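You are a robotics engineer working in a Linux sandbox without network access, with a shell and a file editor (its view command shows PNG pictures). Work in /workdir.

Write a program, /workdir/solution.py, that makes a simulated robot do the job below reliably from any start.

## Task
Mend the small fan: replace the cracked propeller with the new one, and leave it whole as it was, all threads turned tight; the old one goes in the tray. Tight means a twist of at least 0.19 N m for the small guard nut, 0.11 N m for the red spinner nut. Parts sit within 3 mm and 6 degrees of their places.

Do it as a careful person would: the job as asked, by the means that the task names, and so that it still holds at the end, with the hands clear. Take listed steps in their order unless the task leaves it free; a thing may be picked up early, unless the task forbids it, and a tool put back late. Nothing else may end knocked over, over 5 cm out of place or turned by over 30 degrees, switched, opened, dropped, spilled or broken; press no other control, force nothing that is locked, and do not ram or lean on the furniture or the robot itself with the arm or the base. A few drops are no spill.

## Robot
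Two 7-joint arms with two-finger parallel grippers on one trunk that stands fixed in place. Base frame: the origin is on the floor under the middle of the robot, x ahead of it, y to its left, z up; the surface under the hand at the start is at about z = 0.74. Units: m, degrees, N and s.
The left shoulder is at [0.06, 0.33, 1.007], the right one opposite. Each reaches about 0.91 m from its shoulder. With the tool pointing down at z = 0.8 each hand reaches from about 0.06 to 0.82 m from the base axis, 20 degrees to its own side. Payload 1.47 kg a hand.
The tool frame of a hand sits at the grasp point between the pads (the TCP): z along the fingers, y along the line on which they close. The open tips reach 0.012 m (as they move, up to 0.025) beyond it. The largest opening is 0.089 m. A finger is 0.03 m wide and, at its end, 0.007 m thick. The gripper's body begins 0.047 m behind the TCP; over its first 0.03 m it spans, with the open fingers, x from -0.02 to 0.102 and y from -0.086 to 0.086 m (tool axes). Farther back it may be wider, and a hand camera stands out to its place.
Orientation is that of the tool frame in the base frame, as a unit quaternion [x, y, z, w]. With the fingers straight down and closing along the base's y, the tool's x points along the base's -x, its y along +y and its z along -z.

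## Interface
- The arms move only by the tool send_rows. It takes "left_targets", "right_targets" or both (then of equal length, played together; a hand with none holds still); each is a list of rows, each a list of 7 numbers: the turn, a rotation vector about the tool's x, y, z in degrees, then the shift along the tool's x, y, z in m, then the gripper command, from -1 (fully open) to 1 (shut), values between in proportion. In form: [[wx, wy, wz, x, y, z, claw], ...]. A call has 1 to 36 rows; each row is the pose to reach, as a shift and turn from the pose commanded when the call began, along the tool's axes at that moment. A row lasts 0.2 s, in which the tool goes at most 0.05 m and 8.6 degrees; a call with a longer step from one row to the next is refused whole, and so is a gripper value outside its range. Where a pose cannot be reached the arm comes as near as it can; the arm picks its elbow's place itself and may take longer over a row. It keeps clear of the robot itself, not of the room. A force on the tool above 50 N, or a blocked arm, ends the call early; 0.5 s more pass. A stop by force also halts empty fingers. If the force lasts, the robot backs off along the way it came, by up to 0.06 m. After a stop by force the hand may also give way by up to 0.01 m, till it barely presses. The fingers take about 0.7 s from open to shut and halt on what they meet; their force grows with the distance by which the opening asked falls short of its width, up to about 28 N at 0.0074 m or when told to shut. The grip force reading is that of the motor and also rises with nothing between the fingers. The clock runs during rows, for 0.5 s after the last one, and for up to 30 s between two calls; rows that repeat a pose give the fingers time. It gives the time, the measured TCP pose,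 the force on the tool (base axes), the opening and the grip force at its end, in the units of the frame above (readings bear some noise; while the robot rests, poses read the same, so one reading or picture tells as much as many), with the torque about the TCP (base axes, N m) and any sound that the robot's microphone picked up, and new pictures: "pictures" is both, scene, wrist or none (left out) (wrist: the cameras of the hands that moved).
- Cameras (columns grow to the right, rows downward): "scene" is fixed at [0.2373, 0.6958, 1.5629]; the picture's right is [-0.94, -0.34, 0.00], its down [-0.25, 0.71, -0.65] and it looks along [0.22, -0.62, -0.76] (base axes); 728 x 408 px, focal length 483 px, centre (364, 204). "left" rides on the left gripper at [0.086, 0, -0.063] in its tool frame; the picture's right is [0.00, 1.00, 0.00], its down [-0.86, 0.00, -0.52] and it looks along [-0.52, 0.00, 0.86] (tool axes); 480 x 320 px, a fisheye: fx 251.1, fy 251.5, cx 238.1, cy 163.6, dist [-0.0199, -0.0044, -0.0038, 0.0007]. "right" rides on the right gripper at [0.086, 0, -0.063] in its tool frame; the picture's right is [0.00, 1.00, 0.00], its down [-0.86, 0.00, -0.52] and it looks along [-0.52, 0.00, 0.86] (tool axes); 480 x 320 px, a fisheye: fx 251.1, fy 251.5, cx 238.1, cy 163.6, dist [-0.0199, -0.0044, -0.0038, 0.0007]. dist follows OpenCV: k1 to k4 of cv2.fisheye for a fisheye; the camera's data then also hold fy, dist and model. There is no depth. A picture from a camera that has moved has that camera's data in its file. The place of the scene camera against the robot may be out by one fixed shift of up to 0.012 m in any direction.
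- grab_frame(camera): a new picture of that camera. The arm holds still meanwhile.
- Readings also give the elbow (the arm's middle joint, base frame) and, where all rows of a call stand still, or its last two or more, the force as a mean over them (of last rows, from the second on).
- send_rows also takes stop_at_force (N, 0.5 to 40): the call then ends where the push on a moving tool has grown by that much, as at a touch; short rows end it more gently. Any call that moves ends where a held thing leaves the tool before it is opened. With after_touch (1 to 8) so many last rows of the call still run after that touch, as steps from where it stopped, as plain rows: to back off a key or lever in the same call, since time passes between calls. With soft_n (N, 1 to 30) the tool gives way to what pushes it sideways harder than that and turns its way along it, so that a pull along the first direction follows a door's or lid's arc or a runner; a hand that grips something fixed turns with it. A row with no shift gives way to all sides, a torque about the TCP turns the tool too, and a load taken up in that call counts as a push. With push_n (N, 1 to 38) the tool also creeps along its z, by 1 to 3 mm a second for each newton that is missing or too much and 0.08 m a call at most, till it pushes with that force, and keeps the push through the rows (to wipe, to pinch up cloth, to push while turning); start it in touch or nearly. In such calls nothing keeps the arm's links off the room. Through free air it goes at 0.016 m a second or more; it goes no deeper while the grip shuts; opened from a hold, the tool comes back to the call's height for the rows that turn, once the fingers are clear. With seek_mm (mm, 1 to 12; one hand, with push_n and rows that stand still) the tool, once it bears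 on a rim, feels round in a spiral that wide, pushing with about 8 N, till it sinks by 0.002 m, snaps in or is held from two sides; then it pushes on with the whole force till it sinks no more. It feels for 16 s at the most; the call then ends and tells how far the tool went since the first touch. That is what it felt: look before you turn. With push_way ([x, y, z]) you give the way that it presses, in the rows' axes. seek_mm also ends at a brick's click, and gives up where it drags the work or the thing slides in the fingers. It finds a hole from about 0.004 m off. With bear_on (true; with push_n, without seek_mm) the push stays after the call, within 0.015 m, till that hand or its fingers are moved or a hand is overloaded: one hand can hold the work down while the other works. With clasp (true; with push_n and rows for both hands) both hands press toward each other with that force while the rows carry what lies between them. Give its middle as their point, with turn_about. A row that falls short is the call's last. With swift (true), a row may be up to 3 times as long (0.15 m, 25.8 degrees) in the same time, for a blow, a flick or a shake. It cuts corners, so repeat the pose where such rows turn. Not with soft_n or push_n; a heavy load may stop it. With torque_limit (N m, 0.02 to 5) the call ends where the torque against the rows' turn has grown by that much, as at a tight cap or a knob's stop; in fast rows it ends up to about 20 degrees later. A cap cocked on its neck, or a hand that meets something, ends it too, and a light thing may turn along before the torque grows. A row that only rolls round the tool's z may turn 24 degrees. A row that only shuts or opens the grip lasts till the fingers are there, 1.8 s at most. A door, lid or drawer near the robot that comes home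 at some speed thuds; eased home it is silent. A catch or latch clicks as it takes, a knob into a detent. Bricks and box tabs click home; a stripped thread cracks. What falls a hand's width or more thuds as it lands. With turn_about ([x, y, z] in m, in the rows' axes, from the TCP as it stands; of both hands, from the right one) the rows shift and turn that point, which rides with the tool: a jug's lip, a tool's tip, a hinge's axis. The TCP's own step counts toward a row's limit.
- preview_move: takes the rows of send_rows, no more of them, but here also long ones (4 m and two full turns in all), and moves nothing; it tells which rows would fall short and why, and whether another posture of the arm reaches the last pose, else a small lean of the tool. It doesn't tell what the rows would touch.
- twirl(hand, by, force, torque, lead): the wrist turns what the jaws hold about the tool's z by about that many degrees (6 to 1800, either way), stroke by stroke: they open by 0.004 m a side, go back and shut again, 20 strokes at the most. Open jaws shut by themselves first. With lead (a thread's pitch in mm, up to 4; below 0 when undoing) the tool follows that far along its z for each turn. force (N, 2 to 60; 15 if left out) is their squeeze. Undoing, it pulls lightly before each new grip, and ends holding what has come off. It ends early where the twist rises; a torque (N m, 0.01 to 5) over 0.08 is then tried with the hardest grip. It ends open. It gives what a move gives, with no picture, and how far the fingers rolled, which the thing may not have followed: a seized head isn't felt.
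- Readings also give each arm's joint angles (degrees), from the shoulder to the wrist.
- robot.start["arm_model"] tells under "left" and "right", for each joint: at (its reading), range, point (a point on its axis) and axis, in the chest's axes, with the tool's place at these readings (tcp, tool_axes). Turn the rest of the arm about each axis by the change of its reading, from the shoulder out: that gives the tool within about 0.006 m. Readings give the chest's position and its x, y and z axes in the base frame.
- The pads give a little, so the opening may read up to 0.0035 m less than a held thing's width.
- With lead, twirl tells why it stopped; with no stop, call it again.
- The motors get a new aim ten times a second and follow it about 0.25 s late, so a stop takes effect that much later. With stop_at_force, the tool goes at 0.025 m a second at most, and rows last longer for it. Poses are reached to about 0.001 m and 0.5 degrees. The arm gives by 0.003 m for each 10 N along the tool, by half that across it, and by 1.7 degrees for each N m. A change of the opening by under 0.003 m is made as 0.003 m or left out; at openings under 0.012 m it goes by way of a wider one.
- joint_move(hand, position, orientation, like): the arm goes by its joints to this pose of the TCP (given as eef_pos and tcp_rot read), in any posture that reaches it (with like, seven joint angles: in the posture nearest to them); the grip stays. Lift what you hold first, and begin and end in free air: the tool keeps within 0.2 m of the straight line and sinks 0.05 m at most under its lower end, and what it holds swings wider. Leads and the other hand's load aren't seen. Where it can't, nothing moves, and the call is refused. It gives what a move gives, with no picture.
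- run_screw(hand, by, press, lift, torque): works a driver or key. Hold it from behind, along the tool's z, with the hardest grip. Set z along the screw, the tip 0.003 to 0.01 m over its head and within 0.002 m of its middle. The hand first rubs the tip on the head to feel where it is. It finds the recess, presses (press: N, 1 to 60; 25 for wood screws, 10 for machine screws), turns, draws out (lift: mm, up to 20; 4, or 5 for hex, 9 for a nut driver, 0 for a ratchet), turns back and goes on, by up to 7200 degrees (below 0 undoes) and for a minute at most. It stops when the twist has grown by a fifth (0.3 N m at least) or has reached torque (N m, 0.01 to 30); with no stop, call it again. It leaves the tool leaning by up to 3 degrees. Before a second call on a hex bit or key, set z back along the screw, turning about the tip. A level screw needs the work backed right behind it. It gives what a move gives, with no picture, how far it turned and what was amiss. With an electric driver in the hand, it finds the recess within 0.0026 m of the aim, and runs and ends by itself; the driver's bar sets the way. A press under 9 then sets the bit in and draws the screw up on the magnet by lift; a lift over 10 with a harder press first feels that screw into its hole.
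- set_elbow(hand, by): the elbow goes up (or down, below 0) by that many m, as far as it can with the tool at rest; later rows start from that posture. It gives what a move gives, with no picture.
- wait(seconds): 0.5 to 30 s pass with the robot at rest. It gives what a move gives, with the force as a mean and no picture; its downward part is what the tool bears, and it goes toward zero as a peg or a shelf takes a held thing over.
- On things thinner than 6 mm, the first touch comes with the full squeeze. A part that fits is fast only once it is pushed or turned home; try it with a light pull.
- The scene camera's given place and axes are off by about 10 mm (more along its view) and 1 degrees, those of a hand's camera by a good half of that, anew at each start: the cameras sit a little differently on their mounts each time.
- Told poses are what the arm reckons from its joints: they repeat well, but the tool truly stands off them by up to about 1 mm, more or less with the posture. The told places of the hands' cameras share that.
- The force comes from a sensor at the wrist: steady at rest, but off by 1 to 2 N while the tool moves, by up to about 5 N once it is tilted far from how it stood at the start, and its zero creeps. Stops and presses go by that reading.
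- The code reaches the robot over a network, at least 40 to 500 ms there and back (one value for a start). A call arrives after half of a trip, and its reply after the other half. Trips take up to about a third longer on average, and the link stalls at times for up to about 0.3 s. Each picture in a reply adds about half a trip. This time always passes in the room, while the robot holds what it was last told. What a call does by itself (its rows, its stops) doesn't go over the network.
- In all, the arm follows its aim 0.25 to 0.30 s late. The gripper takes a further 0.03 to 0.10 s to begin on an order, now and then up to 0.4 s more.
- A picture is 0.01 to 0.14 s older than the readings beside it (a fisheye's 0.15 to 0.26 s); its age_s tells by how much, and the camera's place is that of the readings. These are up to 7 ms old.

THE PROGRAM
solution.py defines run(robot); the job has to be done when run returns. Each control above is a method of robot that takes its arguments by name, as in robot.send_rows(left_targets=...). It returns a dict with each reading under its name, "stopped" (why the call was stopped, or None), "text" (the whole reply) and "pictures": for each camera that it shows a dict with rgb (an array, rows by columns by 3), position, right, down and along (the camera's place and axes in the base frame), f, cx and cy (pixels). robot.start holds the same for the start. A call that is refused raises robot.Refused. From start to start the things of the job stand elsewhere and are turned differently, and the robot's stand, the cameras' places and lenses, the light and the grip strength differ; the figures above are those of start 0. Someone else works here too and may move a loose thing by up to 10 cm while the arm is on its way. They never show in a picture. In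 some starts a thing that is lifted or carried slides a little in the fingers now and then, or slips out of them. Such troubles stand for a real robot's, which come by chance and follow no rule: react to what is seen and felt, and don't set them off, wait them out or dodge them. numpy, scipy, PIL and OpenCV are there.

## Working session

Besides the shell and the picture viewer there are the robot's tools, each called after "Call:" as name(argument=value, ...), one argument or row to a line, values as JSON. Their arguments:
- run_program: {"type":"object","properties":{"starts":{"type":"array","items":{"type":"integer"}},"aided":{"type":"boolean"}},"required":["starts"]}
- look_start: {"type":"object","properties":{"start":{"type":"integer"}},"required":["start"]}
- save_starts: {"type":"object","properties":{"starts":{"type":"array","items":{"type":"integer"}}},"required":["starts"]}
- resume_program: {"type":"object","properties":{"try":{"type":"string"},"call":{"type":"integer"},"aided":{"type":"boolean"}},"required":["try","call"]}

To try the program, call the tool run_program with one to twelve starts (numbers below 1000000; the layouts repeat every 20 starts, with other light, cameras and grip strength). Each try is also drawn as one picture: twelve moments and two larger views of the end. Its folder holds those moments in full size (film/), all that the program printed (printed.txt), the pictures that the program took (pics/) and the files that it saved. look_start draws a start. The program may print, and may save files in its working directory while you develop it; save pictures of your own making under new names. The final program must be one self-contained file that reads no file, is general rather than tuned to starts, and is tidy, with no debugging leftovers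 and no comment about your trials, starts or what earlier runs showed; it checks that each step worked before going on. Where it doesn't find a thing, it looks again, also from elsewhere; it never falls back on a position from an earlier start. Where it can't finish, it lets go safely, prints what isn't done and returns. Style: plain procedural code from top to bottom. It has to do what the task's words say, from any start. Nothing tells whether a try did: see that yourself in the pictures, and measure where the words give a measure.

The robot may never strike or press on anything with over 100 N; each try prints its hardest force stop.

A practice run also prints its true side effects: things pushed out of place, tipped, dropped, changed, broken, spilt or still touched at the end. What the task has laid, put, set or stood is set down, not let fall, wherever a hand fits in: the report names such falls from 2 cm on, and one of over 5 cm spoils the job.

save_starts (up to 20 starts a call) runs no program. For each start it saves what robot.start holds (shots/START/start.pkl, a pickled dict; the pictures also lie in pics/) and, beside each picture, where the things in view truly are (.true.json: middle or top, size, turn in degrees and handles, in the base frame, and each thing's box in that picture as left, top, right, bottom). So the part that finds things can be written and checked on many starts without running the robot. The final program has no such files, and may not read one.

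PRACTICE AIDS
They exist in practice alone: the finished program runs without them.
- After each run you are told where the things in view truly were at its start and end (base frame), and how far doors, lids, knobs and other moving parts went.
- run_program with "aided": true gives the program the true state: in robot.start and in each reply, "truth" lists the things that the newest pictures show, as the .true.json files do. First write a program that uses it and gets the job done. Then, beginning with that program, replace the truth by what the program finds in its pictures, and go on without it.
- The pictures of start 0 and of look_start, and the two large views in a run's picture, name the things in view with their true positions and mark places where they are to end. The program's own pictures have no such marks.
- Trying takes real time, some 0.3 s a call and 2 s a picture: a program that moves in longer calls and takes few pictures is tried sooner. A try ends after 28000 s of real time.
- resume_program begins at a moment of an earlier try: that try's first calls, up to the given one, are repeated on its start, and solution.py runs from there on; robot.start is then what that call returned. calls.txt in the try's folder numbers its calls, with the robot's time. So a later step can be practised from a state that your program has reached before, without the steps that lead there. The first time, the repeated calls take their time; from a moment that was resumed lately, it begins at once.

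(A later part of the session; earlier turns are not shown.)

```bash
cd /workdir && cat src/50_steps.py src/80_run.py
```

```text
# ---------------------------------------------------------------- guard, nuts and propellers

def seat_guard(hand, rotation):
    """Lower the held guard onto the fan, turned a little to and fro until its tabs drop into the lugs, and let go."""
    seat = state['fan'][hand] + up(BADGE_TOP)
    carry(hand, GUARD, seat + up(0.025), rotation, 0.268)
    for turn in 1.2 * np.array([0, 1, 2, 3, -1, -2, -3, 4, 5, -4, -5, 0]):
        turned = spin(turn) * rotation
        aim = seat - turned.apply(state['held'])
        move(hand, aim + up(0.018), rotation=turned, hold=1)
        lower(hand, aim, 0.005, force=4)
        if place(hand)[2] < aim[2] + 0.003:
            break
    let_go(hand, GUARD)


def take_guard_off():
    """Lift the front guard by its boss and lay it on a free part of the table."""
    hand = work_with(LEFT)
    state['spot'] = spot_for_guard(hand)
    facing = state['lugs'][0] + 300
    take(hand, GUARD, state['fan'][hand] + up(BADGE_TOP), facing)
    shift(hand, up(0.015), step=0.004)
    if not set_down(hand, GUARD, state['spot'], down(facing), 0.268):
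        seat_guard(hand, down(facing))
        raise Trouble('something was in the way of the front guard')


def take_spinner_off(height=None):
    """Unscrew the spinner nut and stand it on the table; `height` is that of its top if it is not down on the hub."""
    hand = work_with(RIGHT)
    fan = state['fan'][hand]
    spot = spot_for_spinner(hand)
    take(hand, SPINNER, level(fan, height or fan[2] + SPINNER_FOOT + SPINNER_HEIGHT), facing_at(hand, fan, 180))
    unscrew(hand)
    shift(hand, up(0.015), step=0.005)
    for _ in range(3):
        if set_down(hand, SPINNER, spot, down(best_facing(hand, spot, np.arange(0, 360, 15))), 0.215):
            return
        spot = spot_for_spinner(hand)
    raise Trouble('there is no room for the spinner nut')


def take_old_propeller_off():
    """Draw the cracked propeller off the shaft and lay it in the tray."""
    hand = work_with(RIGHT)
    fan = state['fan'][hand]
    state['tray'] = locate_tray(hand)
    foot, facing = spot_in_tray(hand)
    hub = fan + up(HUB_FOOT + HUB_HEIGHT)
    state['blades'] = blade_turn(view_from(hand, hub, down(facing_at(hand, fan, 100)), [0, 0, 0.14]), 'red', hub)
    take(hand, OLD_PROPELLER, hub, best_facing(hand, hub, state['blades'] + THIRDS))
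    shift(hand, up(0.05), step=0.006)
    if not set_down(hand, OLD_PROPELLER, foot, down(facing), 0.235):
        let_go(hand, OLD_PROPELLER)
        raise Slipped('the cracked propeller did not go down into the tray')


def check_tray():
    """Make sure that the old propeller lies flat on the tray's floor, and note its tape, which looks like a pin."""
    hand = work_with(RIGHT)
    hub = state['at'][OLD_PROPELLER['name']]
    state['tray'] = locate_tray(hand)
    rotation = down(bearing(hub - state['fan'][hand]))
    reach(hand, hub, rotation)
    top, picture = sight(hand, BORE_MARK, hub, rotation, [0.02, 0, 0.1], 0.015)
    if top is None or within_tray(top) < 0.075 or abs(feel_height(hand, top) - hub[2]) > 0.003:
        raise Slipped('the cracked propeller does not lie flat in the tray')
    state['decoys'] = [(find_tape(picture, top), 0.033)]
    print('done: tape', state['decoys'][0][0])


def tighten_guard_nut():
    hand = work_with(RIGHT)
    fan = state['fan'][hand]
    take(hand, GUARD_NUT, fan + up(GUARD_NUT_TOP), facing_at(hand, fan, 150))
    tighten(hand, GUARD_NUT)
    let_go(hand, GUARD_NUT, 0.09)


def hub_seated(hand):
    """Whether a propeller sits right down on the shaft, by a touch on its hub beside the shaft's end."""
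    seat = state['fan'][hand] + up(HUB_FOOT + HUB_HEIGHT)
    return -0.0045 < feel_height(hand, seat + attitude(hand).apply([0, 0.019, 0]), 0.008) - seat[2] < 0.002


def fit_new_propeller():
    """Feel the new propeller onto the shaft, with its blades where the old ones were."""
    if state['fitted']:
        return
    hand = work_with(LEFT)
    fan = state['fan'][hand]
    hub, turn = locate_new_propeller(hand)
    state['at'].setdefault(NEW_PROPELLER['name'], hub)
    facing = best_facing(hand, hub, turn + np.arange(0, 360, 60))
    pick(hand, NEW_PROPELLER, hub, facing)
    lift(hand, NEW_PROPELLER)
    seat = fan + up(HUB_FOOT + HUB_HEIGHT)
    rotation = down(best_facing(hand, seat, facing + state['blades'] - turn + THIRDS))
    mouth = fan + up(SHAFT_TOP + HUB_HEIGHT)
    carry(hand, NEW_PROPELLER, mouth + up(0.02), rotation, 0.235)
    feel_into(hand, mouth - rotation.apply(state['held']), 0.006)
    touch(hand, place(hand)[2] - 0.048, force=6, step=0.0025)
    let_go(hand, NEW_PROPELLER, 0.05)
    state['fitted'] = hub_seated(hand)
    if not state['fitted']:
        raise Slipped('the new propeller is not down on its seat')


def fit_spinner():
    """Feel the spinner nut onto the shaft, tighten it and check that it is down on the hub."""
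    hand = work_with(RIGHT)
    fan = state['fan'][hand]
    top = locate_spinner(hand)
    facings = [facing for facing in range(0, 360, 15)
               if clearance(top + up(SPINNER['above']) + down(facing).apply(hand_points(SPINNER['opening']))).min() > 0]
    if not facings:
        raise Slipped('the spinner nut lies in a tight place')
    pick(hand, SPINNER, top, best_facing(hand, top, facings))
    lift(hand, SPINNER)
    rotation = down(facing_at(hand, fan, 150))
    mouth = fan + up(SHAFT_TOP + SPINNER_HEIGHT)
    carry(hand, SPINNER, mouth + up(0.018), rotation, 0.215)
    feel_into(hand, mouth - rotation.apply(state['held']), 0.0035)
    tighten(hand, SPINNER)
    let_go(hand, SPINNER)
    top = fan + up(SPINNER_FOOT + SPINNER_HEIGHT)
    proud = feel_height(hand, top) - top[2]
    print('done: spinner proud by', proud)
    if abs(proud) > 0.002:
        raise Slipped('the spinner nut is not down on the hub')


def fit_guard():
    """Seat the front guard with its tabs in the lugs and check its height."""
    hand = work_with(LEFT)
    seat = state['fan'][hand] + up(BADGE_TOP)
    top, turn = locate_guard(hand)
    top = level(top, feel_height(hand, top))
    print('done: guard lies at', top - state['fan'][hand])
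    lug = np.mean([wrap(bearing(pin['home'] - state['fan'][pin['hand']]) - pin['angle']) for pin in state['pins']])
    lug += state['lugs'][0]
    turn = wrap(turn - lug, 120)
    pick(hand, GUARD, top, lug + turn + 300)
    rotation = down(facing_of(attitude(hand)) - turn)
    lift(hand, GUARD)
    for tries_left in (2, 1, 0):
        seat_guard(hand, rotation)
        height = feel_height(hand, seat)
        print('done: guard proud by', height - seat[2])
        if height < seat[2] + 0.0013:
            return
        with suppress(Trouble):
            if tries_left:
                pick(hand, GUARD, level(seat, height), facing_of(rotation))
                continue
        raise Slipped('the front guard is not down in its seat')


# ---------------------------------------------------------------- the job

def get_bearings():
    """Find the fan, its pins and the pin block, and set both cameras right."""
    hand = work_with(RIGHT)
    views = calibrate(hand, find_fan(hand))
    state['lugs'] = pin_bearings(views, state['fan'][hand])
    state['holes'] = locate_block(hand)
    calibrate(work_with(LEFT), state['fan'][RIGHT] + up(BADGE_TOP))
    state['pins'] = [plan_pin(angle, hole) for angle, hole in zip(state['lugs'], state['holes'])]


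def park_pins():
    """Stand the pins in the block. One that gets lost may lie under the new propeller and is looked for later."""
    for pin in state['pins']:
        try:
            attempt(partial(park_pin, pin), partial(recover_pin, pin))
        except Missing:
            if 'grip' not in pin:
                raise
            pin['lost'] = state['lost']


def fit_spinner_on_propeller():
    """Fit the spinner nut, and before it the new propeller if that had to come off again."""
    attempt(fit_new_propeller, recover_new_propeller, again=True)
    fit_spinner()


def fit_pins():
    """Press the pins home, the one that was drawn last first. One that gets lost is looked for after the others."""
    waiting = sorted(state['pins'][::-1], key=lambda pin: 'lost' in pin)
    while waiting:
        pin = waiting.pop(0)
        recover = partial(recover_pin, pin)
        try:
            if 'lost' in pin:
                state['lost'] = pin['lost']
                attempt(recover, recover)
            attempt(partial(fit_pin, pin), recover, again=True)
        except Missing:
            if 'lost' in pin:
                raise
            pin['lost'] = state['lost']
            waiting.append(pin)


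def run(robot):
    """Do the steps in their order; if one cannot be done, let go safely and say what is left."""
    state.clear()
    state.update(robot=robot, now=robot.start, hand=RIGHT, table=NOMINAL_TABLE, fan={}, at={}, failed=[], decoys=[],
                 fitted=False, opening={LEFT: FULL_OPENING, RIGHT: FULL_OPENING},
                 mount={LEFT: np.zeros(6), RIGHT: np.zeros(6)}, gains={LEFT: np.ones(3), RIGHT: np.ones(3)})
    steps = [
        ('find the fan and the pin block', partial(attempt, get_bearings)),
        ('draw the guard pins', park_pins),
        ('take the front guard off', partial(attempt, take_guard_off, recover_guard)),
        ('take the spinner nut off', partial(attempt, take_spinner_off, recover_spinner)),
        ('lay the cracked propeller in the tray', discard_old_propeller),
        ('tighten the guard nut', partial(attempt, tighten_guard_nut)),
        ('fit the new propeller', partial(attempt, fit_new_propeller, recover_new_propeller, again=True)),
        ('fit and tighten the spinner nut', partial(attempt, fit_spinner_on_propeller, recover_spinner, again=True)),
        ('fit the front guard', partial(attempt, fit_guard, recover_guard, again=True)),
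        ('press the guard pins home', fit_pins),
    ]
    try:
        while steps:
            steps[0][1]()
            steps.pop(0)
        print('The fan is mended.')
    except (Trouble, robot.Refused) as trouble:
        print(f"Stopped: {trouble}. Not done: {'; '.join(name for name, _ in steps)}.")
    for action, hand in ((put_back, state['hand']), (rest, state['hand']), (rest, RIGHT), (rest, LEFT)):
        with suppress(Trouble, robot.Refused):
            action(hand)
```

```bash
cd /workdir && cat dev/off.py | head -60; grep -n "lie_of" runs/053_start205/log.txt | head -20; grep -n "lie_of" runs/053_start216/log.txt | head -50; grep PRINT runs/053_start216/log.txt | cut -c1-170 | head -50
```

```text
import sys,pickle,glob,os,numpy as np,cv2
ns={}
exec(''.join(open(f).read() for f in sorted(glob.glob('/workdir/src/[1-8]*.py'))),ns)
globals().update({k:v for k,v in ns.items() if not k.startswith('__')})
state.update(mount={'left':np.zeros(6),'right':np.zeros(6)},table=.74,fan={},gains={'left':np.ones(3),'right':np.ones(3)})
def load(f,mount=True):
    d=pickle.load(open(f,'rb')); state['gains']=d.get('gains') or state['gains']; p=prepare(d['hand'],d['pic']); p['d']=d
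    if mount and d.get('mount'): state['mount']=dict(d['mount']); state['fan']=d['fan']
    return p
def ortho(p,c,half,res):
    uv=project(p,grid(np.array(c,float),half,res)[::-1,::-1]).astype(np.float32)
    return cv2.remap(p['rgb'],uv[...,0],uv[...,1],cv2.INTER_CUBIC)[...,::-1].copy()
def tile(ims,n,out):
    H=max(i.shape[0] for i in ims);W=max(i.shape[1] for i in ims)
    ims=[cv2.copyMakeBorder(i,0,H-i.shape[0]+2,0,W-i.shape[1]+2,0) for i in ims]
    while len(ims)%n: ims.append(ims[0]*0)
    cv2.imwrite(out,np.vstack([np.hstack(ims[i:i+n]) for i in range(0,len(ims),n)]))
215:#210 t564.7 R recover_spinner/turn_small/lie_of/view_from/travel/move  p [0.3316, -0.4753, 0.9888] fac 14.5 tilt 0.4 F [0.2, 0.1, -0.4] Tz 0.0 w 0.0473 J 8 -39 -29 -24 
216:#211 t571.4 R recover_spinner/turn_small/lie_of/view_from/travel/move  p [0.3313, -0.475, 0.8475] fac 14.4 tilt 0.3 F [0.0, 0.0, -0.6] Tz 0.0 w 0.0473 J 8 -25 -38 -25 
217:#212 pic p046 right recover_spinner/turn_small/lie_of/view_from/look
227:#221 t587.2 R recover_spinner/turn_small/lie_of/view_from/travel/move  p [0.3317, -0.4752, 0.9906] fac 14.4 tilt 0.3 F [0.2, -0.2, -0.5] Tz -0.01 w 0.0425 J 6 -38 -28 -25 
228:#222 t594.3 R recover_spinner/turn_small/lie_of/view_from/travel/move  p [0.3309, -0.4747, 0.8461] fac 14.5 tilt 0.3 F [-0.1, 0.1, -0.6] Tz -0.01 w 0.042 J 6 -24 -37 -26 
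229:#223 pic p047 right recover_spinner/turn_small/lie_of/view_from/look
241:#234 t609.9 R recover_spinner/turn_small/lie_of/view_from/travel/move  p [0.332, -0.4753, 0.9897] fac 14.4 tilt 0.3 F [0.1, -0.2, -0.3] Tz -0.01 w 0.0425 J 35 -53 -46 -7 
242:#235 t616.6 R recover_spinner/turn_small/lie_of/view_from/travel/move  p [0.3319, -0.4749, 0.8463] fac 14.4 tilt 0.3 F [0.1, -0.2, 0.0] Tz 0.0 w 0.0425 J 37 -46 -67 -3 
243:#236 pic p048 right recover_spinner/turn_small/lie_of/view_from/look
253:#245 t633.5 R recover_spinner/turn_small/lie_of/view_from/travel/move  p [0.3323, -0.4749, 0.9898] fac 14.2 tilt 0.2 F [0.1, 0.0, -0.1] Tz -0.01 w 0.042 J 33 -52 -46 -7 
254:#246 t640.2 R recover_spinner/turn_small/lie_of/view_from/travel/move  p [0.3313, -0.476, 0.8464] fac 14.8 tilt 0.0 F [0.4, -0.4, 0.0] Tz -0.01 w 0.042 J 35 -44 -66 -5 
255:#247 pic p049 right recover_spinner/turn_small/lie_of/view_from/look
267:#258 t661.2 R recover_spinner/turn_small/lie_of/view_from/travel/move  p [0.3326, -0.4409, 0.9053] fac 16.3 tilt 65.0 F [-0.3, -1.8, -1.6] Tz 0.21 w 0.0415 J -16 -96 -113 -48 ["right hand out of reach, approached as far as the arm can: row 2 (row 2: the arm would meet the robot's body; short by 0.012 m and 0.0 degrees)"]
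268:#259 t662.9 R recover_spinner/turn_small/lie_of/view_from/travel/reach/move  p [0.3335, -0.4407, 1.0494] fac 16.3 tilt 64.7 F [-0.3, -2.3, -1.4] Tz 0.25 w 0.0415 J 2 -105 -62 -26 
269:#260 t665.0 R recover_spinner/turn_small/lie_of/view_from/travel/reach joint_move p [0.3328, -0.4747, 1.0495] fac 14.4 tilt 0.1 F [0.0, -0.2, 0.0] Tz -0.01 w 0.0415 J -27 -33 0 -41 
270:#261 t666.1 R recover_spinner/turn_small/lie_of/view_from/travel/move  p [0.3322, -0.4756, 0.9819] fac 14.4 tilt 0.2 F [0.2, -0.5, -0.2] Tz 0.0 w 0.0415 J -26 -32 -1 -41 
271:#262 t672.5 R recover_spinner/turn_small/lie_of/view_from/travel/move  p [0.3311, -0.4742, 0.8461] fac 14.4 tilt 0.1 F [0.2, -0.5, -0.2] Tz -0.01 w 0.0415 J -25 -20 -2 -41 
272:#263 pic p050 right recover_spinner/turn_small/lie_of/view_from/look
282:#272 t689.5 R recover_spinner/turn_small/lie_of/view_from/travel/move  p [0.3324, -0.4762, 0.9892] fac 14.7 tilt 0.3 F [0.8, 0.0, -0.2] Tz -0.01 w 0.0415 J -25 -32 -2 -41 
283:#273 t696.3 R recover_spinner/turn_small/lie_of/view_from/travel/move  p [0.3319, -0.4748, 0.8466] fac 14.4 tilt 0.3 F [0.4, -0.8, 0.0] Tz 0.0 w 0.0415 J -26 -20 -2 -41 
214:#209 t582.1 R recover_spinner/turn_small/lie_of/view_from/travel/move  p [0.3398, -0.3729, 0.9882] fac -81.1 tilt 0.2 F [-0.1, -0.3, 0.4] Tz 0.0 w 0.0468 J -9 -38 0 71 
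215:#210 t588.9 R recover_spinner/turn_small/lie_of/view_from/travel/move  p [0.3392, -0.3741, 0.8473] fac -81.1 tilt 0.2 F [-0.1, -0.7, 0.9] Tz 0.01 w 0.0468 J -10 -26 1 71 
216:#211 pic p046 right recover_spinner/turn_small/lie_of/view_from/look
393:#379 t952.0 R recover_spinner/turn_small/lie_of/view_from/travel/move  p [0.6824, -0.303, 0.9875] fac 99.0 tilt 0.4 F [0.3, -0.5, 0.0] Tz 0.0 w 0.0468 J -4 31 10 -93 
394:#380 t958.8 R recover_spinner/turn_small/lie_of/view_from/travel/move  p [0.6819, -0.3047, 0.8469] fac 98.9 tilt 0.1 F [0.1, 0.1, 0.4] Tz 0.01 w 0.0468 J -5 36 10 -92 
395:#381 pic p074 right recover_spinner/turn_small/lie_of/view_from/look
405:#390 t979.3 R recover_spinner/turn_small/lie_of/view_from/travel/move  p [0.681, -0.3053, 0.9888] fac 98.9 tilt 0.3 F [-0.1, -0.3, 0.8] Tz 0.0 w 0.042 J -4 30 9 -94 
406:#391 t986.1 R recover_spinner/turn_small/lie_of/view_from/travel/move  p [0.6812, -0.303, 0.847] fac 98.8 tilt 0.2 F [-0.1, -0.1, 0.6] Tz 0.01 w 0.042 J -4 36 8 -92 
407:#392 pic p075 right recover_spinner/turn_small/lie_of/view_from/look
417:#401 t1006.9 R recover_spinner/turn_small/lie_of/view_from/travel/move  p [0.6819, -0.3041, 0.9893] fac 99.1 tilt 0.4 F [-0.1, -0.5, 0.7] Tz -0.01 w 0.042 J -1 31 6 -94 
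418:#402 t1013.8 R recover_spinner/turn_small/lie_of/view_from/travel/move  p [0.6816, -0.3032, 0.8467] fac 99.0 tilt 0.1 F [0.0, -0.2, 0.9] Tz -0.01 w 0.042 J -2 36 6 -94 
419:#403 pic p076 right recover_spinner/turn_small/lie_of/view_from/look
429:#412 t1034.3 R recover_spinner/turn_small/lie_of/view_from/travel/move  p [0.6831, -0.3031, 0.9883] fac 99.3 tilt 0.2 F [-0.2, -0.3, 0.1] Tz -0.01 w 0.042 J 0 31 4 -95 
430:#413 t1041.1 R recover_spinner/turn_small/lie_of/view_from/travel/move  p [0.6805, -0.305, 0.8469] fac 98.6 tilt 0.1 F [0.2, -0.3, 0.6] Tz 0.0 w 0.042 J 0 36 2 -95 
431:#414 pic p077 right recover_spinner/turn_small/lie_of/view_from/look
441:#423 t1062.0 R recover_spinner/turn_small/lie_of/view_from/travel/move  p [0.6817, -0.3026, 0.9889] fac 98.9 tilt 0.3 F [-0.5, -0.2, 0.4] Tz 0.0 w 0.042 J 0 30 2 -95 
442:#424 t1068.8 R recover_spinner/turn_small/lie_of/view_from/travel/move  p [0.681, -0.3042, 0.8474] fac 98.7 tilt 0.3 F [0.0, -0.2, 0.7] Tz 0.0 w 0.042 J 1 36 0 -95 
443:#425 pic p078 right recover_spinner/turn_small/lie_of/view_from/look
453:#434 t1089.6 R recover_spinner/turn_small/lie_of/view_from/travel/move  p [0.6822, -0.3042, 0.989] fac 98.9 tilt 0.3 F [0.1, -0.3, 0.3] Tz -0.01 w 0.042 J 2 31 0 -96 
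454:#435 t1096.5 R recover_spinner/turn_small/lie_of/view_from/travel/move  p [0.6818, -0.3035, 0.8466] fac 98.8 tilt 0.3 F [-0.1, -0.3, 1.0] Tz -0.01 w 0.042 J 3 36 -1 -97 
455:#436 pic p079 right recover_spinner/turn_small/lie_of/view_from/look
465:#445 t1117.1 R recover_spinner/turn_small/lie_of/view_from/travel/move  p [0.6814, -0.3033, 0.988] fac 98.8 tilt 0.1 F [0.0, -0.1, 0.9] Tz -0.01 w 0.042 J 3 30 -2 -96 
466:#446 t1123.9 R recover_spinner/turn_small/lie_of/view_from/travel/move  p [0.6813, -0.3044, 0.8477] fac 98.6 tilt 0.1 F [-0.3, -0.5, 0.6] Tz 0.0 w 0.042 J 5 36 -3 -97 
467:#447 pic p080 right recover_spinner/turn_small/lie_of/view_from/look
477:#456 t1144.8 R recover_spinner/turn_small/lie_of/view_from/travel/move  p [0.6816, -0.3044, 0.9882] fac 98.8 tilt 0.2 F [-0.4, 0.1, 1.0] Tz -0.02 w 0.042 J 6 30 -6 -98 
478:#457 t1151.6 R recover_spinner/turn_small/lie_of/view_from/travel/move  p [0.6816, -0.3037, 0.8475] fac 99.1 tilt 0.2 F [0.0, -0.1, 1.1] Tz -0.02 w 0.042 J 6 36 -5 -98 
479:#458 pic p081 right recover_spinner/turn_small/lie_of/view_from/look
489:#467 t1172.2 R recover_spinner/turn_small/lie_of/view_from/travel/move  p [0.6822, -0.3038, 0.9887] fac 98.8 tilt 0.2 F [0.1, -0.2, 0.8] Tz -0.02 w 0.042 J 8 31 -9 -99 
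490:#468 t1179.1 R recover_spinner/turn_small/lie_of/view_from/travel/move  p [0.6812, -0.304, 0.8465] fac 98.7 tilt 0.2 F [-0.4, -0.2, 1.1] Tz -0.01 w 0.042 J 8 36 -7 -99 
491:#469 pic p082 right recover_spinner/turn_small/lie_of/view_from/look
501:#478 t1199.7 R recover_spinner/turn_small/lie_of/view_from/travel/move  p [0.682, -0.3035, 0.987] fac 99.1 tilt 0.1 F [0.1, -0.1, 1.0] Tz -0.02 w 0.042 J 9 31 -11 -99 
502:#479 t1206.5 R recover_spinner/turn_small/lie_of/view_from/travel/move  p [0.6819, -0.3038, 0.8481] fac 99.1 tilt 0.1 F [-0.4, 0.1, 0.8] Tz -0.02 w 0.042 J 11 36 -11 -101 
503:#480 pic p083 right recover_spinner/turn_small/lie_of/view_from/look
564:#535 t1330.1 R recover_spinner/turn_small/lie_of/view_from/travel/move  p [0.3395, -0.3736, 0.9879] fac -81.6 tilt 0.3 F [-0.5, -0.2, 1.1] Tz 0.0 w 0.0472 J -10 -38 1 71 
565:#536 t1336.9 R recover_spinner/turn_small/lie_of/view_from/travel/move  p [0.3406, -0.3743, 0.8477] fac -81.1 tilt 0.1 F [0.2, -0.2, 1.0] Tz 0.0 w 0.0472 J -11 -26 2 71 
566:#537 pic p096 right recover_spinner/turn_small/lie_of/view_from/look
576:#546 t1355.8 R recover_spinner/turn_small/lie_of/view_from/travel/move  p [0.3408, -0.3737, 0.9895] fac -81.5 tilt 0.2 F [-0.4, -0.4, 0.6] Tz 0.0 w 0.042 J -7 -38 -1 73 
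577:#547 t1362.6 R recover_spinner/turn_small/lie_of/view_from/travel/move  p [0.3397, -0.3735, 0.8471] fac -81.1 tilt 0.1 F [-0.4, -0.3, 1.1] Tz 0.0 w 0.042 J -8 -26 -1 72 
578:#548 pic p097 right recover_spinner/turn_small/lie_of/view_from/look
588:#557 t1383.4 R recover_spinner/turn_small/lie_of/view_from/travel/move  p [0.3402, -0.3731, 0.9876] fac -81.6 tilt 0.1 F [-0.2, -0.6, 0.7] Tz 0.0 w 0.042 J -1 -38 -5 76 
589:#558 t1390.2 R recover_spinner/turn_small/lie_of/view_from/travel/move  p [0.3397, -0.3738, 0.8472] fac -81.1 tilt 0.0 F [-0.4, -0.4, 0.9] Tz 0.01 w 0.042 J -2 -26 -6 75 
590:#559 pic p098 right recover_spinner/turn_small/lie_of/view_from/look
600:#568 t1410.6 R recover_spinner/turn_small/lie_of/view_from/travel/move  p [0.3408, -0.3738, 0.9888] fac -81.1 tilt 0.3 F [-0.8, -0.3, 0.3] Tz 0.01 w 0.042 J 2 -38 -9 78 
601:#569 t1417.4 R recover_spinner/turn_small/lie_of/view_from/travel/move  p [0.3399, -0.3736, 0.8473] fac -81.2 tilt 0.3 F [-0.6, -0.2, 1.1] Tz 0.0 w 0.042 J 1 -26 -10 77 
602:#570 pic p099 right recover_spinner/turn_small/lie_of/view_from/look
612:#579 t1438.3 R recover_spinner/turn_small/lie_of/view_from/travel/move  p [0.34, -0.3732, 0.9877] fac -81.1 tilt 0.2 F [-0.3, -0.6, 1.2] Tz 0.0 w 0.042 J 9 -40 -14 81 
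613:#580 t1445.2 R recover_spinner/turn_small/lie_of/view_from/travel/move  p [0.3405, -0.3746, 0.8471] fac -81.2 tilt 0.4 F [-0.5, -0.1, 1.0] Tz 0.01 w 0.042 J 6 -27 -17 81 
614:#581 pic p100 right recover_spinner/turn_small/lie_of/view_from/look
681:#642 t1579.2 R recover_spinner/turn_small/lie_of/view_from/travel/move  p [0.6811, -0.3043, 0.9878] fac 99.0 tilt 0.2 F [-1.0, -0.3, 0.6] Tz 0.01 w 0.046 J -5 30 10 -93 
682:#643 t1586.1 R recover_spinner/turn_small/lie_of/view_from/travel/move  p [0.6815, -0.3044, 0.8474] fac 99.0 tilt 0.2 F [-0.5, -0.5, 0.8] Tz 0.01 w 0.046 J -5 36 10 -92 
PRINT t=479.1 the held thing slipped out; trying again
PRINT LOST spinner nut [-0.0431, -0.4857, 0.2152]
PRINT t=517.8 done: search spinner nut 2.8404 [0.4497, -0.3545, 0.7596]
PRINT t=536.8 done: turning spot 0.1215 [-0.154, -0.472, 0.008] -81.2007
PRINT t=536.8 done: grab 0.0113 right -75.0 [0.0, 0.0, -1.0]
PRINT t=588.9 done: lie 18597 0.732 [0.0213, 0.0242] [0.3887, -0.4294, 0.7471]
PRINT t=661.7 done: tape [0.3932, -0.3605, 0.7596]
PRINT t=789.7 the fingers came down on the spinner nut; trying again
PRINT t=818.9 the fingers came down on the spinner nut; trying again
PRINT t=845.0 the fingers came down on the spinner nut; trying again
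PRINT LOST spinner nut [-0.1575, -0.4661, 0.0746]
PRINT t=879.4 done: search spinner nut 0.9105 [0.3563, -0.4399, 0.7496]
PRINT t=898.2 done: turning spot 0.1232 [0.166, -0.264, 0.008] 98.8612
PRINT t=898.2 done: grab 0.0115 right -75.0 [0.0, 0.0, -1.0]
PRINT t=958.8 done: lie 5064 0.9234 [0.0099, 0.0211] [0.6656, -0.2481, 0.7471]
PRINT t=986.1 done: lie 5011 0.9392 [0.01, 0.021] [0.6663, -0.2478, 0.7471]
PRINT t=1013.8 done: lie 5044 0.9351 [0.01, 0.0211] [0.6664, -0.248, 0.7471]
PRINT t=1041.1 done: lie 5004 0.928 [0.0099, 0.0213] [0.6663, -0.2479, 0.7471]
PRINT t=1068.8 done: lie 5075 0.9258 [0.01, 0.0213] [0.6666, -0.2483, 0.7471]
PRINT t=1096.5 done: lie 5144 0.9261 [0.0101, 0.0214] [0.6672, -0.2483, 0.7471]
PRINT t=1123.9 done: lie 5071 0.9229 [0.01, 0.0213] [0.6672, -0.2479, 0.7471]
PRINT t=1151.6 done: lie 5057 0.9252 [0.0101, 0.0211] [0.6675, -0.2479, 0.7471]
PRINT t=1179.1 done: lie 5109 0.933 [0.0099, 0.0215] [0.6677, -0.2484, 0.7471]
PRINT t=1206.5 done: lie 4981 0.9306 [0.01, 0.0213] [0.6681, -0.2481, 0.7471]
PRINT t=1223.0 the spinner nut could not be turned upright; trying again
PRINT LOST spinner nut [0.166, -0.264, 0.008]
PRINT t=1258.3 done: search spinner nut 1.6539 [0.6708, -0.2408, 0.7596]
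PRINT t=1277.6 done: turning spot 0.1264 [-0.154, -0.472, 0.008] -81.2007
PRINT t=1277.6 done: grab 0.0112 right 90.0 [0.0, 0.0, -1.0]
PRINT t=1336.9 done: lie 10604 0.7654 [0.0145, 0.0226] [0.3905, -0.4378, 0.7471]
PRINT t=1362.6 done: lie 13755 0.7729 [0.0159, 0.0261] [0.3921, -0.4259, 0.7471]
PRINT t=1390.2 done: lie 15061 0.7595 [0.0163, 0.0249] [0.3936, -0.4279, 0.7471]
PRINT t=1417.4 done: lie 15167 0.7522 [0.0163, 0.0241] [0.3937, -0.4292, 0.7471]
PRINT t=1445.2 done: lie 17188 0.7632 [0.0215, 0.0233] [0.3881, -0.4327, 0.7471]
PRINT t=1472.0 the fingers came down on the spinner nut; trying again
PRINT LOST spinner nut [-0.1545, -0.4795, 0.0744]
PRINT t=1507.5 done: search spinner nut 0.9917 [0.3563, -0.4473, 0.7496]
PRINT t=1526.6 done: turning spot 0.1243 [0.166, -0.264, 0.008] 98.8612
PRINT t=1526.6 done: grab 0.0115 right -75.0 [0.0, 0.0, -1.0]
PRINT t=1586.1 done: lie 6653 0.91 [0.0096, 0.0146] [0.6175, -0.2599, 0.7471]
PRINT t=1615.0 done: lie 6151 0.919 [0.0094, 0.0139] [0.6177, -0.2606, 0.7471]
PRINT t=1645.0 done: lie 8476 0.9092 [0.0103, 0.0178] [0.619, -0.2656, 0.7471]
PRINT t=1672.8 done: lie 7011 0.9207 [0.0096, 0.0154] [0.618, -0.2631, 0.7471]
PRINT t=1701.0 done: lie 7511 0.9209 [0.0102, 0.0173] [0.6193, -0.2665, 0.7471]
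PRINT t=1728.5 done: lie 7545 0.9248 [0.0101, 0.0177] [0.6198, -0.2654, 0.7471]
PRINT t=1756.2 done: lie 7697 0.9031 [0.01, 0.0176] [0.6199, -0.264, 0.7471]
PRINT t=1783.8 done: lie 6230 0.9344 [0.009, 0.0167] [0.6199, -0.2633, 0.7471]
PRINT t=1811.7 done: lie 6731 0.9247 [0.009, 0.0178] [0.6206, -0.2639, 0.7471]
PRINT t=1839.9 done: lie 5730 0.9386 [0.0086, 0.017] [0.6198, -0.2645, 0.7471]
PRINT t=1857.1 the spinner nut could not be turned upright; trying again
```

```bash
cd /workdir && cat src/10_base.py src/20_vision.py
```

```text
"""Mend the small fan: swap the cracked propeller for the new one and leave it whole and tight.

Everything is located with the two wrist cameras. Heights are found and checked by touch.
Lengths are in m, angles in degrees; the heights of parts are counted from the table top.
"""
from contextlib import suppress
from functools import partial
from itertools import product

import cv2
import numpy as np
from scipy.ndimage import map_coordinates
from scipy.optimize import least_squares
from scipy.spatial.transform import Rotation

LEFT, RIGHT = 'left', 'right'
SIDE = {LEFT: 1, RIGHT: -1}
OTHER = {LEFT: RIGHT, RIGHT: LEFT}
SHOULDER = {LEFT: np.array([0.06, 0.33, 1.007]), RIGHT: np.array([0.06, -0.33, 1.007])}
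FULL_OPENING = 0.089
TIP = 0.0256                # from the TCP to the tips of the nearly shut fingers
FINGER_HALF = 0.015         # half the width of a finger
WRIST = 0.247               # from the wrist to the TCP
MOST_SPAN = 0.636           # from the shoulder to the wrist, the arm nearly straight
NOMINAL_TABLE = 0.74
LOW = 0.225                 # below this height the TCP comes down slowly, ready to stop
CLEAR = 0.25                # height at which the TCP passes over the fan
HIGH = 0.31                 # height at which the arm may change its posture
THIRDS = np.array([0, 120, 240])

# The fan's parts.
BADGE_RADIUS, BADGE_TOP = 0.014, 0.190      # green disc on the front guard's boss
GUARD_RADIUS = 0.120
PIN_CIRCLE, TAB_TOP, LUG_TOP = 0.127, 0.1345, 0.138
PIN_RADIUS, PIN_HEAD, PIN_SHANK = 0.0075, 0.014, 0.012
HOLE_RADIUS, HOLE_PITCH, BLOCK_TOP = 0.0033, 0.032, 0.016
SPINNER_HEIGHT, SPINNER_FOOT = 0.018, 0.151
HUB_HEIGHT, HUB_FOOT = 0.034, 0.117
BORE_RADIUS, SHAFT_TOP = 0.0036, 0.1635
GUARD_NUT_TOP = 0.109
TAPE_CIRCLE = 0.064         # a strip of black tape sticks on one blade of the cracked propeller
TRAY_FLOOR, TRAY_RIM = 0.004, 0.030

WHITE = np.array([1.09, 1.02, 0.89])        # red, green and blue of a white part in usual indoor light

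# How round things look: the colour measure in which they stand out, and rings of depth and radius.
BADGE_MARK = 'green', [(0, BADGE_RADIUS)]
BORE_MARK = 'dark', [(0, BORE_RADIUS)]
HOLE_MARK = 'dark', [(0, HOLE_RADIUS)]
PIN_MARK = 'black', [(0, PIN_RADIUS), (PIN_HEAD, PIN_RADIUS)]
SPINNER_MARK = 'red', [(0, 0.0108), (0.006, 0.0146), (SPINNER_HEIGHT, 0.0144)]

# How the fingers take them: the TCP's height `above` the top, the `opening` before and the `width` in the grip.
# `twist` is the least that counts as tight, in N m. A thing that has fallen is searched for as far off as it may
# `roll`, between two `heights`, as a `patch` (colour measure, least and most width in pixels, usual strength)
# on a `ground` (colour measure, least value).
GUARD = dict(name='front guard', mark=BADGE_MARK, height=0.060, radius=0.137, above=0.0115, opening=0.050,
             width=0.040, roll=0.37, heights=(0.05, 0.23), patch=('pale', 9, 45, 0.6), ground=('pale', -0.2))
OVERTURNED_GUARD = dict(GUARD, heights=(0.013, 0.04), patch=('white', 15, 51, 1.0), ground=('warm', -1))
SPINNER = dict(name='spinner nut', mark=SPINNER_MARK, height=SPINNER_HEIGHT, radius=0.03, above=0.0098,
               opening=0.042, width=0.029, twist=0.11, roll=0.36, heights=(0.011, 0.19), patch=('red', 9, 41, 1.2),
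               ground=('red', -0.3))
OLD_PROPELLER = dict(name='cracked propeller', mark=BORE_MARK, height=HUB_HEIGHT, radius=0.102, above=0.0135,
                     opening=0.056, width=0.0424, roll=0.2, heights=(0.03, 0.2), patch=('dark', 3, 13, 0.9),
                     ground=('warm', 0.35))
NEW_PROPELLER = dict(OLD_PROPELLER, name='new propeller', patch=('dark', 3, 13, 0.7), ground=('green', 0.25))
GUARD_NUT = dict(name='guard nut', above=0.012, opening=0.062, width=0.049, twist=0.19)
PIN = dict(name='pin', mark=PIN_MARK, radius=0.03, opening=0.021, width=2 * PIN_RADIUS,
           roll=0.36, heights=(0.008, 0.026), patch=('sooty', 3, 21, 1.8), ground=('warm', 0.35))

state = {}                  # the robot, its last reply and all that has been found out so far


class Trouble(Exception):
    """A step did not work."""


class Slipped(Trouble):
    """A thing has left the fingers, or is not where they put it."""


class Missing(Trouble):
    """A fallen thing is nowhere to be seen."""


# ---------------------------------------------------------------- geometry

def unit(angle):
    angle = np.radians(angle)
    return np.stack([np.cos(angle), np.sin(angle), np.zeros_like(angle)], -1)


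def up(height):
    return np.array([0.0, 0.0, height])


def level(point, z):
    return np.array([point[0], point[1], z])


def apart(a, b):
    return np.linalg.norm((np.asarray(a) - b)[..., :2], axis=-1)


def bearing(vector):
    return np.degrees(np.arctan2(vector[..., 1], vector[..., 0]))


def wrap(angle, period=360):
    return (angle + period / 2) % period - period / 2


def spin(angle):
    return Rotation.from_euler('z', angle, degrees=True)


def down(facing, lean=0):
    """Fingers down, the camera on the side `facing`; with lean the fingers point to that side."""
    return spin(facing + 180) * Rotation.from_quat([0, 1, 0, 0]) * Rotation.from_euler('y', lean, degrees=True)


def facing_of(rotation):
    return bearing(rotation.apply([0, 1, 0])) + 90


def outward(hand, point):
    return bearing(point - SHOULDER[hand])


def winding(hand, point, facing):
    """How far the wrist is wound from its stop, 0 to 360, with the camera on the side `facing`."""
    return (SIDE[hand] * (facing - outward(hand, point)) + 180) % 360


def facing_at(hand, point, wound):
    return outward(hand, point) + SIDE[hand] * (wound - 180)


def span(hand, point, rotation):
    """How far the arm stretches, from shoulder to wrist, for this pose."""
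    along = rotation.apply([0, 0, 1])
    arm = point - WRIST * along - SHOULDER[hand]
    across = arm - along * (arm @ along)
    return np.linalg.norm(arm - 0.076 * across / np.linalg.norm(across))


def within_reach(hand, point, rotation):
    """The rotation, tipped away from the shoulder as far as the arm's length asks for."""
    axis = unit(outward(hand, point) - 90)
    for tip in range(45):
        tipped = Rotation.from_rotvec(axis * tip, degrees=True) * rotation
        if span(hand, point, tipped) <= MOST_SPAN:
            break
    return tipped


def can_hold(hand, point, rotation):
    """Whether the arm is long enough, with its wrist off the stops and clear of the trunk."""
    wrist = point - rotation.apply([0, 0, WRIST])
    return ((wrist[0] > 0.3 or SIDE[hand] * wrist[1] > -0.05) and span(hand, point, rotation) <= MOST_SPAN
            and abs(winding(hand, point, facing_of(rotation)) - 180) < 160)


# ---------------------------------------------------------------- room for the hand

def gap_to_fan(points):
    """How far the points stay from the fan's rim and lugs, seen from above."""
    fan = state['fan'][RIGHT]
    lugs = [apart(points, fan + PIN_CIRCLE * unit(angle)) - 0.017 for angle in state['lugs']]
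    return np.min([apart(points, fan) - GUARD_RADIUS, *lugs], 0)


def hand_gap(point, facing):
    """How far the gripper and its camera stay from the fan, seen from above."""
    half = np.array([[0.12, 0.025], [0.075, 0.05], [0.03, 0.08], [0, 0.08], [-0.03, 0.08], [-0.035, 0.04], [-0.045, 0]])
    ahead, aside = np.r_[half, half * [1, -1]].T
    return gap_to_fan(point + np.outer(ahead, unit(facing)) + np.outer(aside, unit(facing + 90))).min(-1)


def beside_fan(point):
    return point[2] < state['table'] + LUG_TOP - 0.02 and apart(point, state['fan'][RIGHT]) > 0.03


def within_tray(points):
    """How far points lie inside the tray's wall; outside it is below zero."""
    middle, turn, half = state['tray']
    return np.minimum(half[0] - np.abs((points - middle) @ unit(turn)),
                      half[1] - np.abs((points - middle) @ unit(turn + 90))) - 0.002


def hand_points(opening):
    """Points on the fingers, the gripper's body and its camera, in the tool's frame."""
    fingers = [(x, opening / 2 + y, z) for x in np.linspace(-FINGER_HALF, FINGER_HALF, 5)
               for y, z in ((0, TIP), (0.007, TIP), (0.012, 0.015), (0.015, -0.005))]
    body = [(x, y, z) for x in (-0.033, 0.033) for y in (0.015, 0.052) for z in np.arange(-0.05, -0.2, -0.02)]
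    half = np.array([*fingers, *body, (0, opening / 2 + 0.048, -0.045), (-0.056, 0.015, -0.085),
                     (-0.056, 0.015, -0.12), (0.095, 0.015, -0.06), (0.11, 0.015, -0.08)])
    return np.r_[half, half * [1, -1, 1]]


def clearance(points):
    """How far points stay from the fan, the tray's wall and the block."""
    height = points[..., 2] - state['table']
    return np.min([np.max([gap_to_fan(points), 0.08 - height, height - BADGE_TOP], 0),
                   np.maximum(np.abs(within_tray(points)) - 0.004, height - TRAY_RIM),
                   np.maximum(apart(points[..., None, :], state['holes']).min(-1) - 0.02, height - 0.03)], 0)


# ---------------------------------------------------------------- motion

def reading(hand, name):
    return np.array(state['now'][f'{hand}_{name}'], float)


def place(hand):
    return reading(hand, 'eef_pos')


def attitude(hand):
    return Rotation.from_quat(reading(hand, 'tcp_rot'))


def take_reply(reply):
    state['now'] = reply
    if 'left the tool' in reply['text']:
        raise Slipped('the held thing slipped out')
    return reply


def send(hand, rows, **options):
    """Play rows of turn and shift with the present gripper order; True if a guard ended them."""
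    claw = 1 - 2 * state['opening'][hand] / FULL_OPENING
    rows = [[*map(float, row), claw] for row in rows]
    stopped = take_reply(state['robot'].send_rows(**{f'{hand}_targets': rows}, **options))['stopped']
    guarded = 'stop_at_force' in options or 'torque_limit' in options
    if stopped and not (guarded and ('asked' in stopped or 'blocked' in stopped)):
        raise Trouble(stopped)
    return bool(stopped)


def follow(hand, poses, **options):
    """Play poses given in the base frame, with further rows put in where the tool turns too fast."""
    steps = [(place(hand), attitude(hand))]
    for point, rotation in poses:
        start, first = steps[-1]
        turn = (first.inv() * rotation).as_rotvec()
        count = int(np.degrees(np.linalg.norm(turn)) / 7.9) + 1
        steps += [(start + (point - start) * part, first * Rotation.from_rotvec(turn * part))
                  for part in np.arange(1, count + 1) / count]
    for first in range(1, len(steps), 22):
        here, back = place(hand), attitude(hand).inv()
        rows = [[*(back * rotation).as_rotvec(degrees=True), *back.apply(point - here)]
                for point, rotation in steps[first:first + 22]]
        if send(hand, rows, **options):
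            raise Trouble('the hand met something on its way')


def wound_now(hand):
    wound = winding(hand, place(hand), facing_of(attitude(hand)))
    return wound + 360 * round((reading(hand, 'joint angles')[6] + 175 - wound) / 360)


def best_facing(hand, point, choices):
    """Of these facings the one that keeps the wrist off its stops and the hand off the fan, with least turning."""
    def cost(facing):
        wound = winding(hand, point, facing)
        crowding = max(0, 0.03 - hand_gap(point, facing)) if beside_fan(point) else 0
        return 100 * max(0, abs(wound - 180) - 155) + 20000 * crowding + abs(wound - wound_now(hand))
    return min(choices, key=cost)


def move(hand, *points, rotation=None, step=0.04, hold=0):
    """Go through the points; the tool turns on the longest leg, the way round that the wrist allows."""
    start, first = place(hand), attitude(hand)
    last = first if rotation is None else rotation
    facing = facing_of(first)
    turn = wrap(facing_of(last) - facing)
    if rotation is not None:
        wound = winding(hand, points[-1], facing_of(last))
        turn += SIDE[hand] * 360 * round((wound - wound_now(hand) - SIDE[hand] * turn) / 360)
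    tilt = (first.inv() * spin(-turn) * last).as_rotvec(degrees=True)
    legs = list(zip([start, *points], points))
    turning = int(np.argmax([apart(a, b) for a, b in legs]))
    poses = []
    for number, (a, b) in enumerate(legs):
        swing = np.hypot(turn, np.linalg.norm(tilt)) if number == turning else 0
        count = int(np.ceil(max(1, np.linalg.norm(b - a) / step, swing / 7.5)))
        for part in np.arange(1, count + 1) / count:
            done = np.clip(number - turning + part, 0, 1)
            point = a + (b - a) * part
            turned = spin(turn * done) * first * Rotation.from_rotvec(tilt * done, degrees=True)
            poses.append((point, within_reach(hand, point, turned)))
    poses += poses[-1:] * hold
    low = [point[2] < min(start[2] - 0.005, state['table'] + LOW) for point, _ in poses]
    first_low = [*low, True].index(True)
    follow(hand, poses[:first_low])
    follow(hand, poses[first_low:], stop_at_force=10)


def reach(hand, point, rotation):
    """Go high over the point by the joints, which also puts the elbow back in its best place."""
    z = state['table'] + HIGH
    if place(hand)[2] < z - 0.01:
        move(hand, level(place(hand), z), step=0.048)
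    over = level(point, max(z, point[2]))
    posture = [-SIDE[hand] * outward(hand, over), 20, 0, 90, 0, 80, winding(hand, over, facing_of(rotation)) - 180]
    rotation = within_reach(hand, over, rotation)
    for _ in range(2):
        try:
            take_reply(state['robot'].joint_move(hand=hand, position=over.tolist(), like=np.array(posture).tolist(),
                                                 orientation=rotation.as_quat().tolist()))
            return
        except state['robot'].Refused:
            move(hand, over, rotation=rotation)


def travel(hand, point, rotation, height=CLEAR, step=0.04, hold=1):
    """Go to the point by way of the given height over the table."""
    here, z = place(hand), state['table'] + height
    over = level(point, max(z, point[2])) if apart(here, point) > 0.01 else point
    rise = [level(here, z)] if here[2] < z - 0.002 and apart(here, point) > 0.01 else []
    arrives = over[2] < point[2] + 0.002
    move(hand, *rise, over, rotation=rotation, step=step, hold=hold * arrives)
    if np.linalg.norm(place(hand) - over) > 0.005:
        reach(hand, point, rotation)
        arrives = False
    if not arrives:
        move(hand, point, rotation=rotation, step=step, hold=hold)


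def shift(hand, *legs, step=0.01, **options):
    """Move along straight legs without turning; True if a guard ended the move."""
    steps = []
    for leg in legs:
        count = int(np.ceil(np.linalg.norm(leg) / step)) or 1
        steps += [attitude(hand).inv().apply(leg) / count] * count
    return any(send(hand, [[0, 0, 0, *to] for to in np.cumsum(steps[first:first + 36], 0)], **options)
               for first in range(0, len(steps), 36))


def touch(hand, lowest, force=3.0, step=0.002):
    """Lower the TCP to `lowest` at most; True if it met something on the way."""
    return shift(hand, up(lowest - place(hand)[2]), step=step, stop_at_force=force)


def lower(hand, goal, beyond=0.0, force=3.0, step=0.002):
    """Feel down to the goal, and `beyond` it, correcting sideways on the way; True if it met something."""
    if place(hand)[2] > goal[2] + 0.008:
        way = goal + up(0.005) - place(hand)
        if shift(hand, level(way, -0.002), up(way[2] + 0.002), step=0.003, stop_at_force=force):
            return True
    way = goal - place(hand)
    return shift(hand, level(way, way[2] / 2), up(way[2] / 2 - beyond), step=step, stop_at_force=force)


def press(hand, force, lowest, stride=0.003):
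    """Push straight down, giving way sideways, until the force or the height is reached or something snaps in.

    The hand then eases off without lifting. Returns whether there was a snap.
    """
    zero, back, aim = reading(hand, 'wrist_force'), attitude(hand).inv(), place(hand)
    snapped = False
    for _ in range(18):
        push = reading(hand, 'wrist_force') - zero
        if snapped or place(hand)[2] < lowest or (push[2] > force and apart(push, 0) < 0.2 * force):
            break
        step = level(0.0003 * push, 0 if push[2] > force else -stride)
        aim += step
        blocked = send(hand, [[0, 0, 0, *back.apply(step)]] * 3, stop_at_force=30)
        snapped = 'snap' in state['now']['text']
        if blocked:
            break
    shift(hand, place(hand) - aim, step=0.004)
    return snapped


def set_fingers(hand, opening):
    state['opening'][hand] = opening
    send(hand, [[0] * 6])
    return float(reading(hand, 'opening'))


def rest(hand):
    """Take the hand aside, out of the other one's way."""
    aside = np.array([0.30, SIDE[hand] * 0.53, state['table'] + 0.35])
    if apart(place(hand), aside) > 0.03:
        reach(hand, aside, down(facing_at(hand, aside, np.clip(wound_now(hand), 60, 300))))


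def work_with(hand):
    """Make room for this hand."""
    rest(OTHER[hand])
    state['hand'] = hand
    return hand


# ---------------------------------------------------------------- pictures

def prepare(hand, picture):
    """The picture with the colour measures that tell the parts apart."""
    colours = np.float32(picture['rgb'] * state['gains'][hand])
    red, green, blue = cv2.GaussianBlur(colours, (0, 0), 0.7).transpose(2, 0, 1)
    left, _, right = np.linalg.svd(np.array([picture['right'], picture['down'], picture['along']], float).T)
    total = red + green + blue + 20
    green, warm, dark = 3 * (green - red) / total, 3 * (red - blue) / total, -np.log(total)
    return dict(picture, hand=hand, axes=left @ right, green=green, red=-green, warm=warm, dark=dark,
                black=dark - warm, sooty=dark - 2 * warm, white=-dark - warm, pale=np.where(green < 0.43, green, -0.3))


def look(hand):
    return prepare(hand, state['robot'].grab_frame(camera=hand)['pictures'][hand])


def camera(picture, mount=None):
    mount = state['mount'][picture['hand']] if mount is None else mount
    return (picture['position'] + picture['axes'] @ mount[:3],
            picture['axes'] @ Rotation.from_rotvec(mount[3:]).as_matrix())


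def project(picture, points, mount=None):
    """Column and row of the points in the fisheye picture."""
    eye, axes = camera(picture, mount)
    seen = (points - eye) @ axes
    aside = np.hypot(seen[..., 0], seen[..., 1]) + 1e-12
    angle = np.arctan2(aside, seen[..., 2])
    bent = angle * np.polyval([*picture['dist'][::-1], 1], np.minimum(angle, 1.2) ** 2) / aside
    return np.stack([picture['cx'] + picture['f'] * seen[..., 0] * bent,
                     picture['cy'] + picture['fy'] * seen[..., 1] * bent], -1)


def sample(picture, measure, points, last_row=320):
    """The picture's measure where it shows these points; NaN outside the picture."""
    column, row = np.moveaxis(project(picture, points), -1, 0)
    values = map_coordinates(picture[measure], [row, column], order=1, cval=np.nan)
    inside = (np.hypot(column - picture['cx'], row - picture['cy']) < 250) & (row < last_row)
    return np.where(inside, values, np.nan)


def table_view(picture, measure, cells):
    """The measure at the cells, leaving out the rows in which the fingers stand."""
    return sample(picture, measure, cells, last_row=205)


def grid(middle, half, pitch):
    steps = np.arange(-half, half + pitch / 2, pitch)
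    x, y = np.meshgrid(steps, steps, indexing='ij')
    return middle + np.stack([x, y, np.zeros_like(x)], -1)


def best_cell(cells, scores):
    return cells[np.unravel_index(scores.argmax(), scores.shape)]


def largest_patch(mask):
    count, labels, stats, _ = cv2.connectedComponentsWithStats(mask.astype(np.uint8))
    return labels == 1 + stats[1:, cv2.CC_STAT_AREA].argmax() if count > 1 else mask


def outline(picture, top, rings, count):
    """Points on the silhouette of an upright round thing, relative to its top, and their outward directions."""
    normals = unit(np.arange(count) * 360 / count)
    depths, radii = np.transpose(rings)
    eye = camera(picture)[0] - top
    shrink = eye[2] / (eye[2] + depths)
    ring = (np.outer(normals @ eye, 1 - shrink) + radii * shrink).argmax(1)
    return radii[ring, None] * normals - np.outer(depths[ring], up(1)), normals


def contrast(picture, mark, tops, band):
    """For each possible top: by how much the mark's measure falls across nearly all of its silhouette."""
    measure, rings = mark
    rim, normals = outline(picture, tops.reshape(-1, 3).mean(0), rings, 16)
    points = tops[..., None, :] + rim
    fall = sample(picture, measure, points - band * normals) - sample(picture, measure, points + band * normals)
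    return np.sort(np.nan_to_num(fall, nan=-1.0), -1)[..., 2:10].mean(-1)


def fit_round(picture, mark, top, band):
    """Fit the silhouette to the nearest edges: the top, the change of radius and the share of edges that agree."""
    measure, rings = mark
    steps = np.linspace(-band, band, 33)
    grown = 0.0
    for _ in range(3):
        rim, normals = outline(picture, top, rings, 48)
        profiles = sample(picture, measure, top + rim[:, None] + normals[:, None] * (grown + steps[:, None]))
        falls = np.nan_to_num(-np.gradient(profiles, axis=1))
        strongest = falls.max(1, keepdims=True)
        weights = np.clip(falls - 0.6 * strongest, 0, None) + 1e-12
        weights *= np.abs(steps - steps[falls.argmax(1), None]) < 0.5 * band
        edges = weights @ steps / weights.sum(1)
        design = np.column_stack([normals[:, :2], np.ones(len(normals))])
        trust = np.clip(strongest[:, 0] / (np.median(strongest) + 1e-9), 0, 1)
        misses = np.zeros(len(normals))
        for _ in range(6):
            weight = trust / (1 + (misses / 0.0003) ** 2)
            change = np.linalg.lstsq(design * weight[:, None], edges * weight, rcond=None)[0]
            misses = design @ change - edges
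        top = top + level(change, 0)
        grown += np.clip(change[2], -band / 2, band / 2)
    return top, grown, np.mean((np.abs(misses) < 0.0006) & (trust > 0.3))


def find_round(picture, mark, guess, half):
    """The top of a round thing within `half` of the guess, or None."""
    radius = np.max(mark[1], 0)[1]
    band = min(0.0025, 0.6 * radius)
    tops = grid(guess, half, max(0.6 * band, half / 70))
    scores = contrast(picture, mark, tops, band)
    if scores.max() < 0.1:
        return None
    top, grown, agreeing = fit_round(picture, mark, best_cell(tops, scores), band)
    pixel = np.linalg.norm(camera(picture)[0] - top) / picture['f']
    if agreeing < 0.55 or abs(grown) > 0.0003 + 0.15 * radius + 1.2 * pixel:
        return None
    return top


def view_from(hand, point, rotation, offset, height=CLEAR):
    """Take a picture with the point at this offset in the tool's frame, or from higher up if the fan is in the way."""
    spot = point - rotation.apply(offset)
    if spot[2] < state['table'] + BADGE_TOP and hand_gap(spot, facing_of(rotation)) < 0.01:
        spot[2] = state['table'] + BADGE_TOP
    travel(hand, spot, rotation, height, hold=2)
    return look(hand)


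def sight(hand, mark, top, rotation, offset, half):
    """Look closely for a round thing, also from two other sides in case of glare: its top, or None, and the picture."""
    for aside in ([0, 0, 0], [0, 0.045, 0.06], [0, -0.045, 0.06]):
        picture = view_from(hand, top, rotation, np.add(offset, aside))
        seen = find_round(picture, mark, top, half)
        if seen is not None:
            break
    return seen, picture


def views_round(hand, point):
    """Pictures of the table round a point, from high up and from one side after another."""
    set_fingers(hand, FULL_OPENING)
    for wound, aside in ((180, 0.05), (80, 0.05), (280, 0.05), (180, -0.08), (40, 0.12), (320, 0.12)):
        facing = facing_at(hand, point, wound)
        reach(hand, point + aside * unit(facing), down(facing))
        yield look(hand)
```

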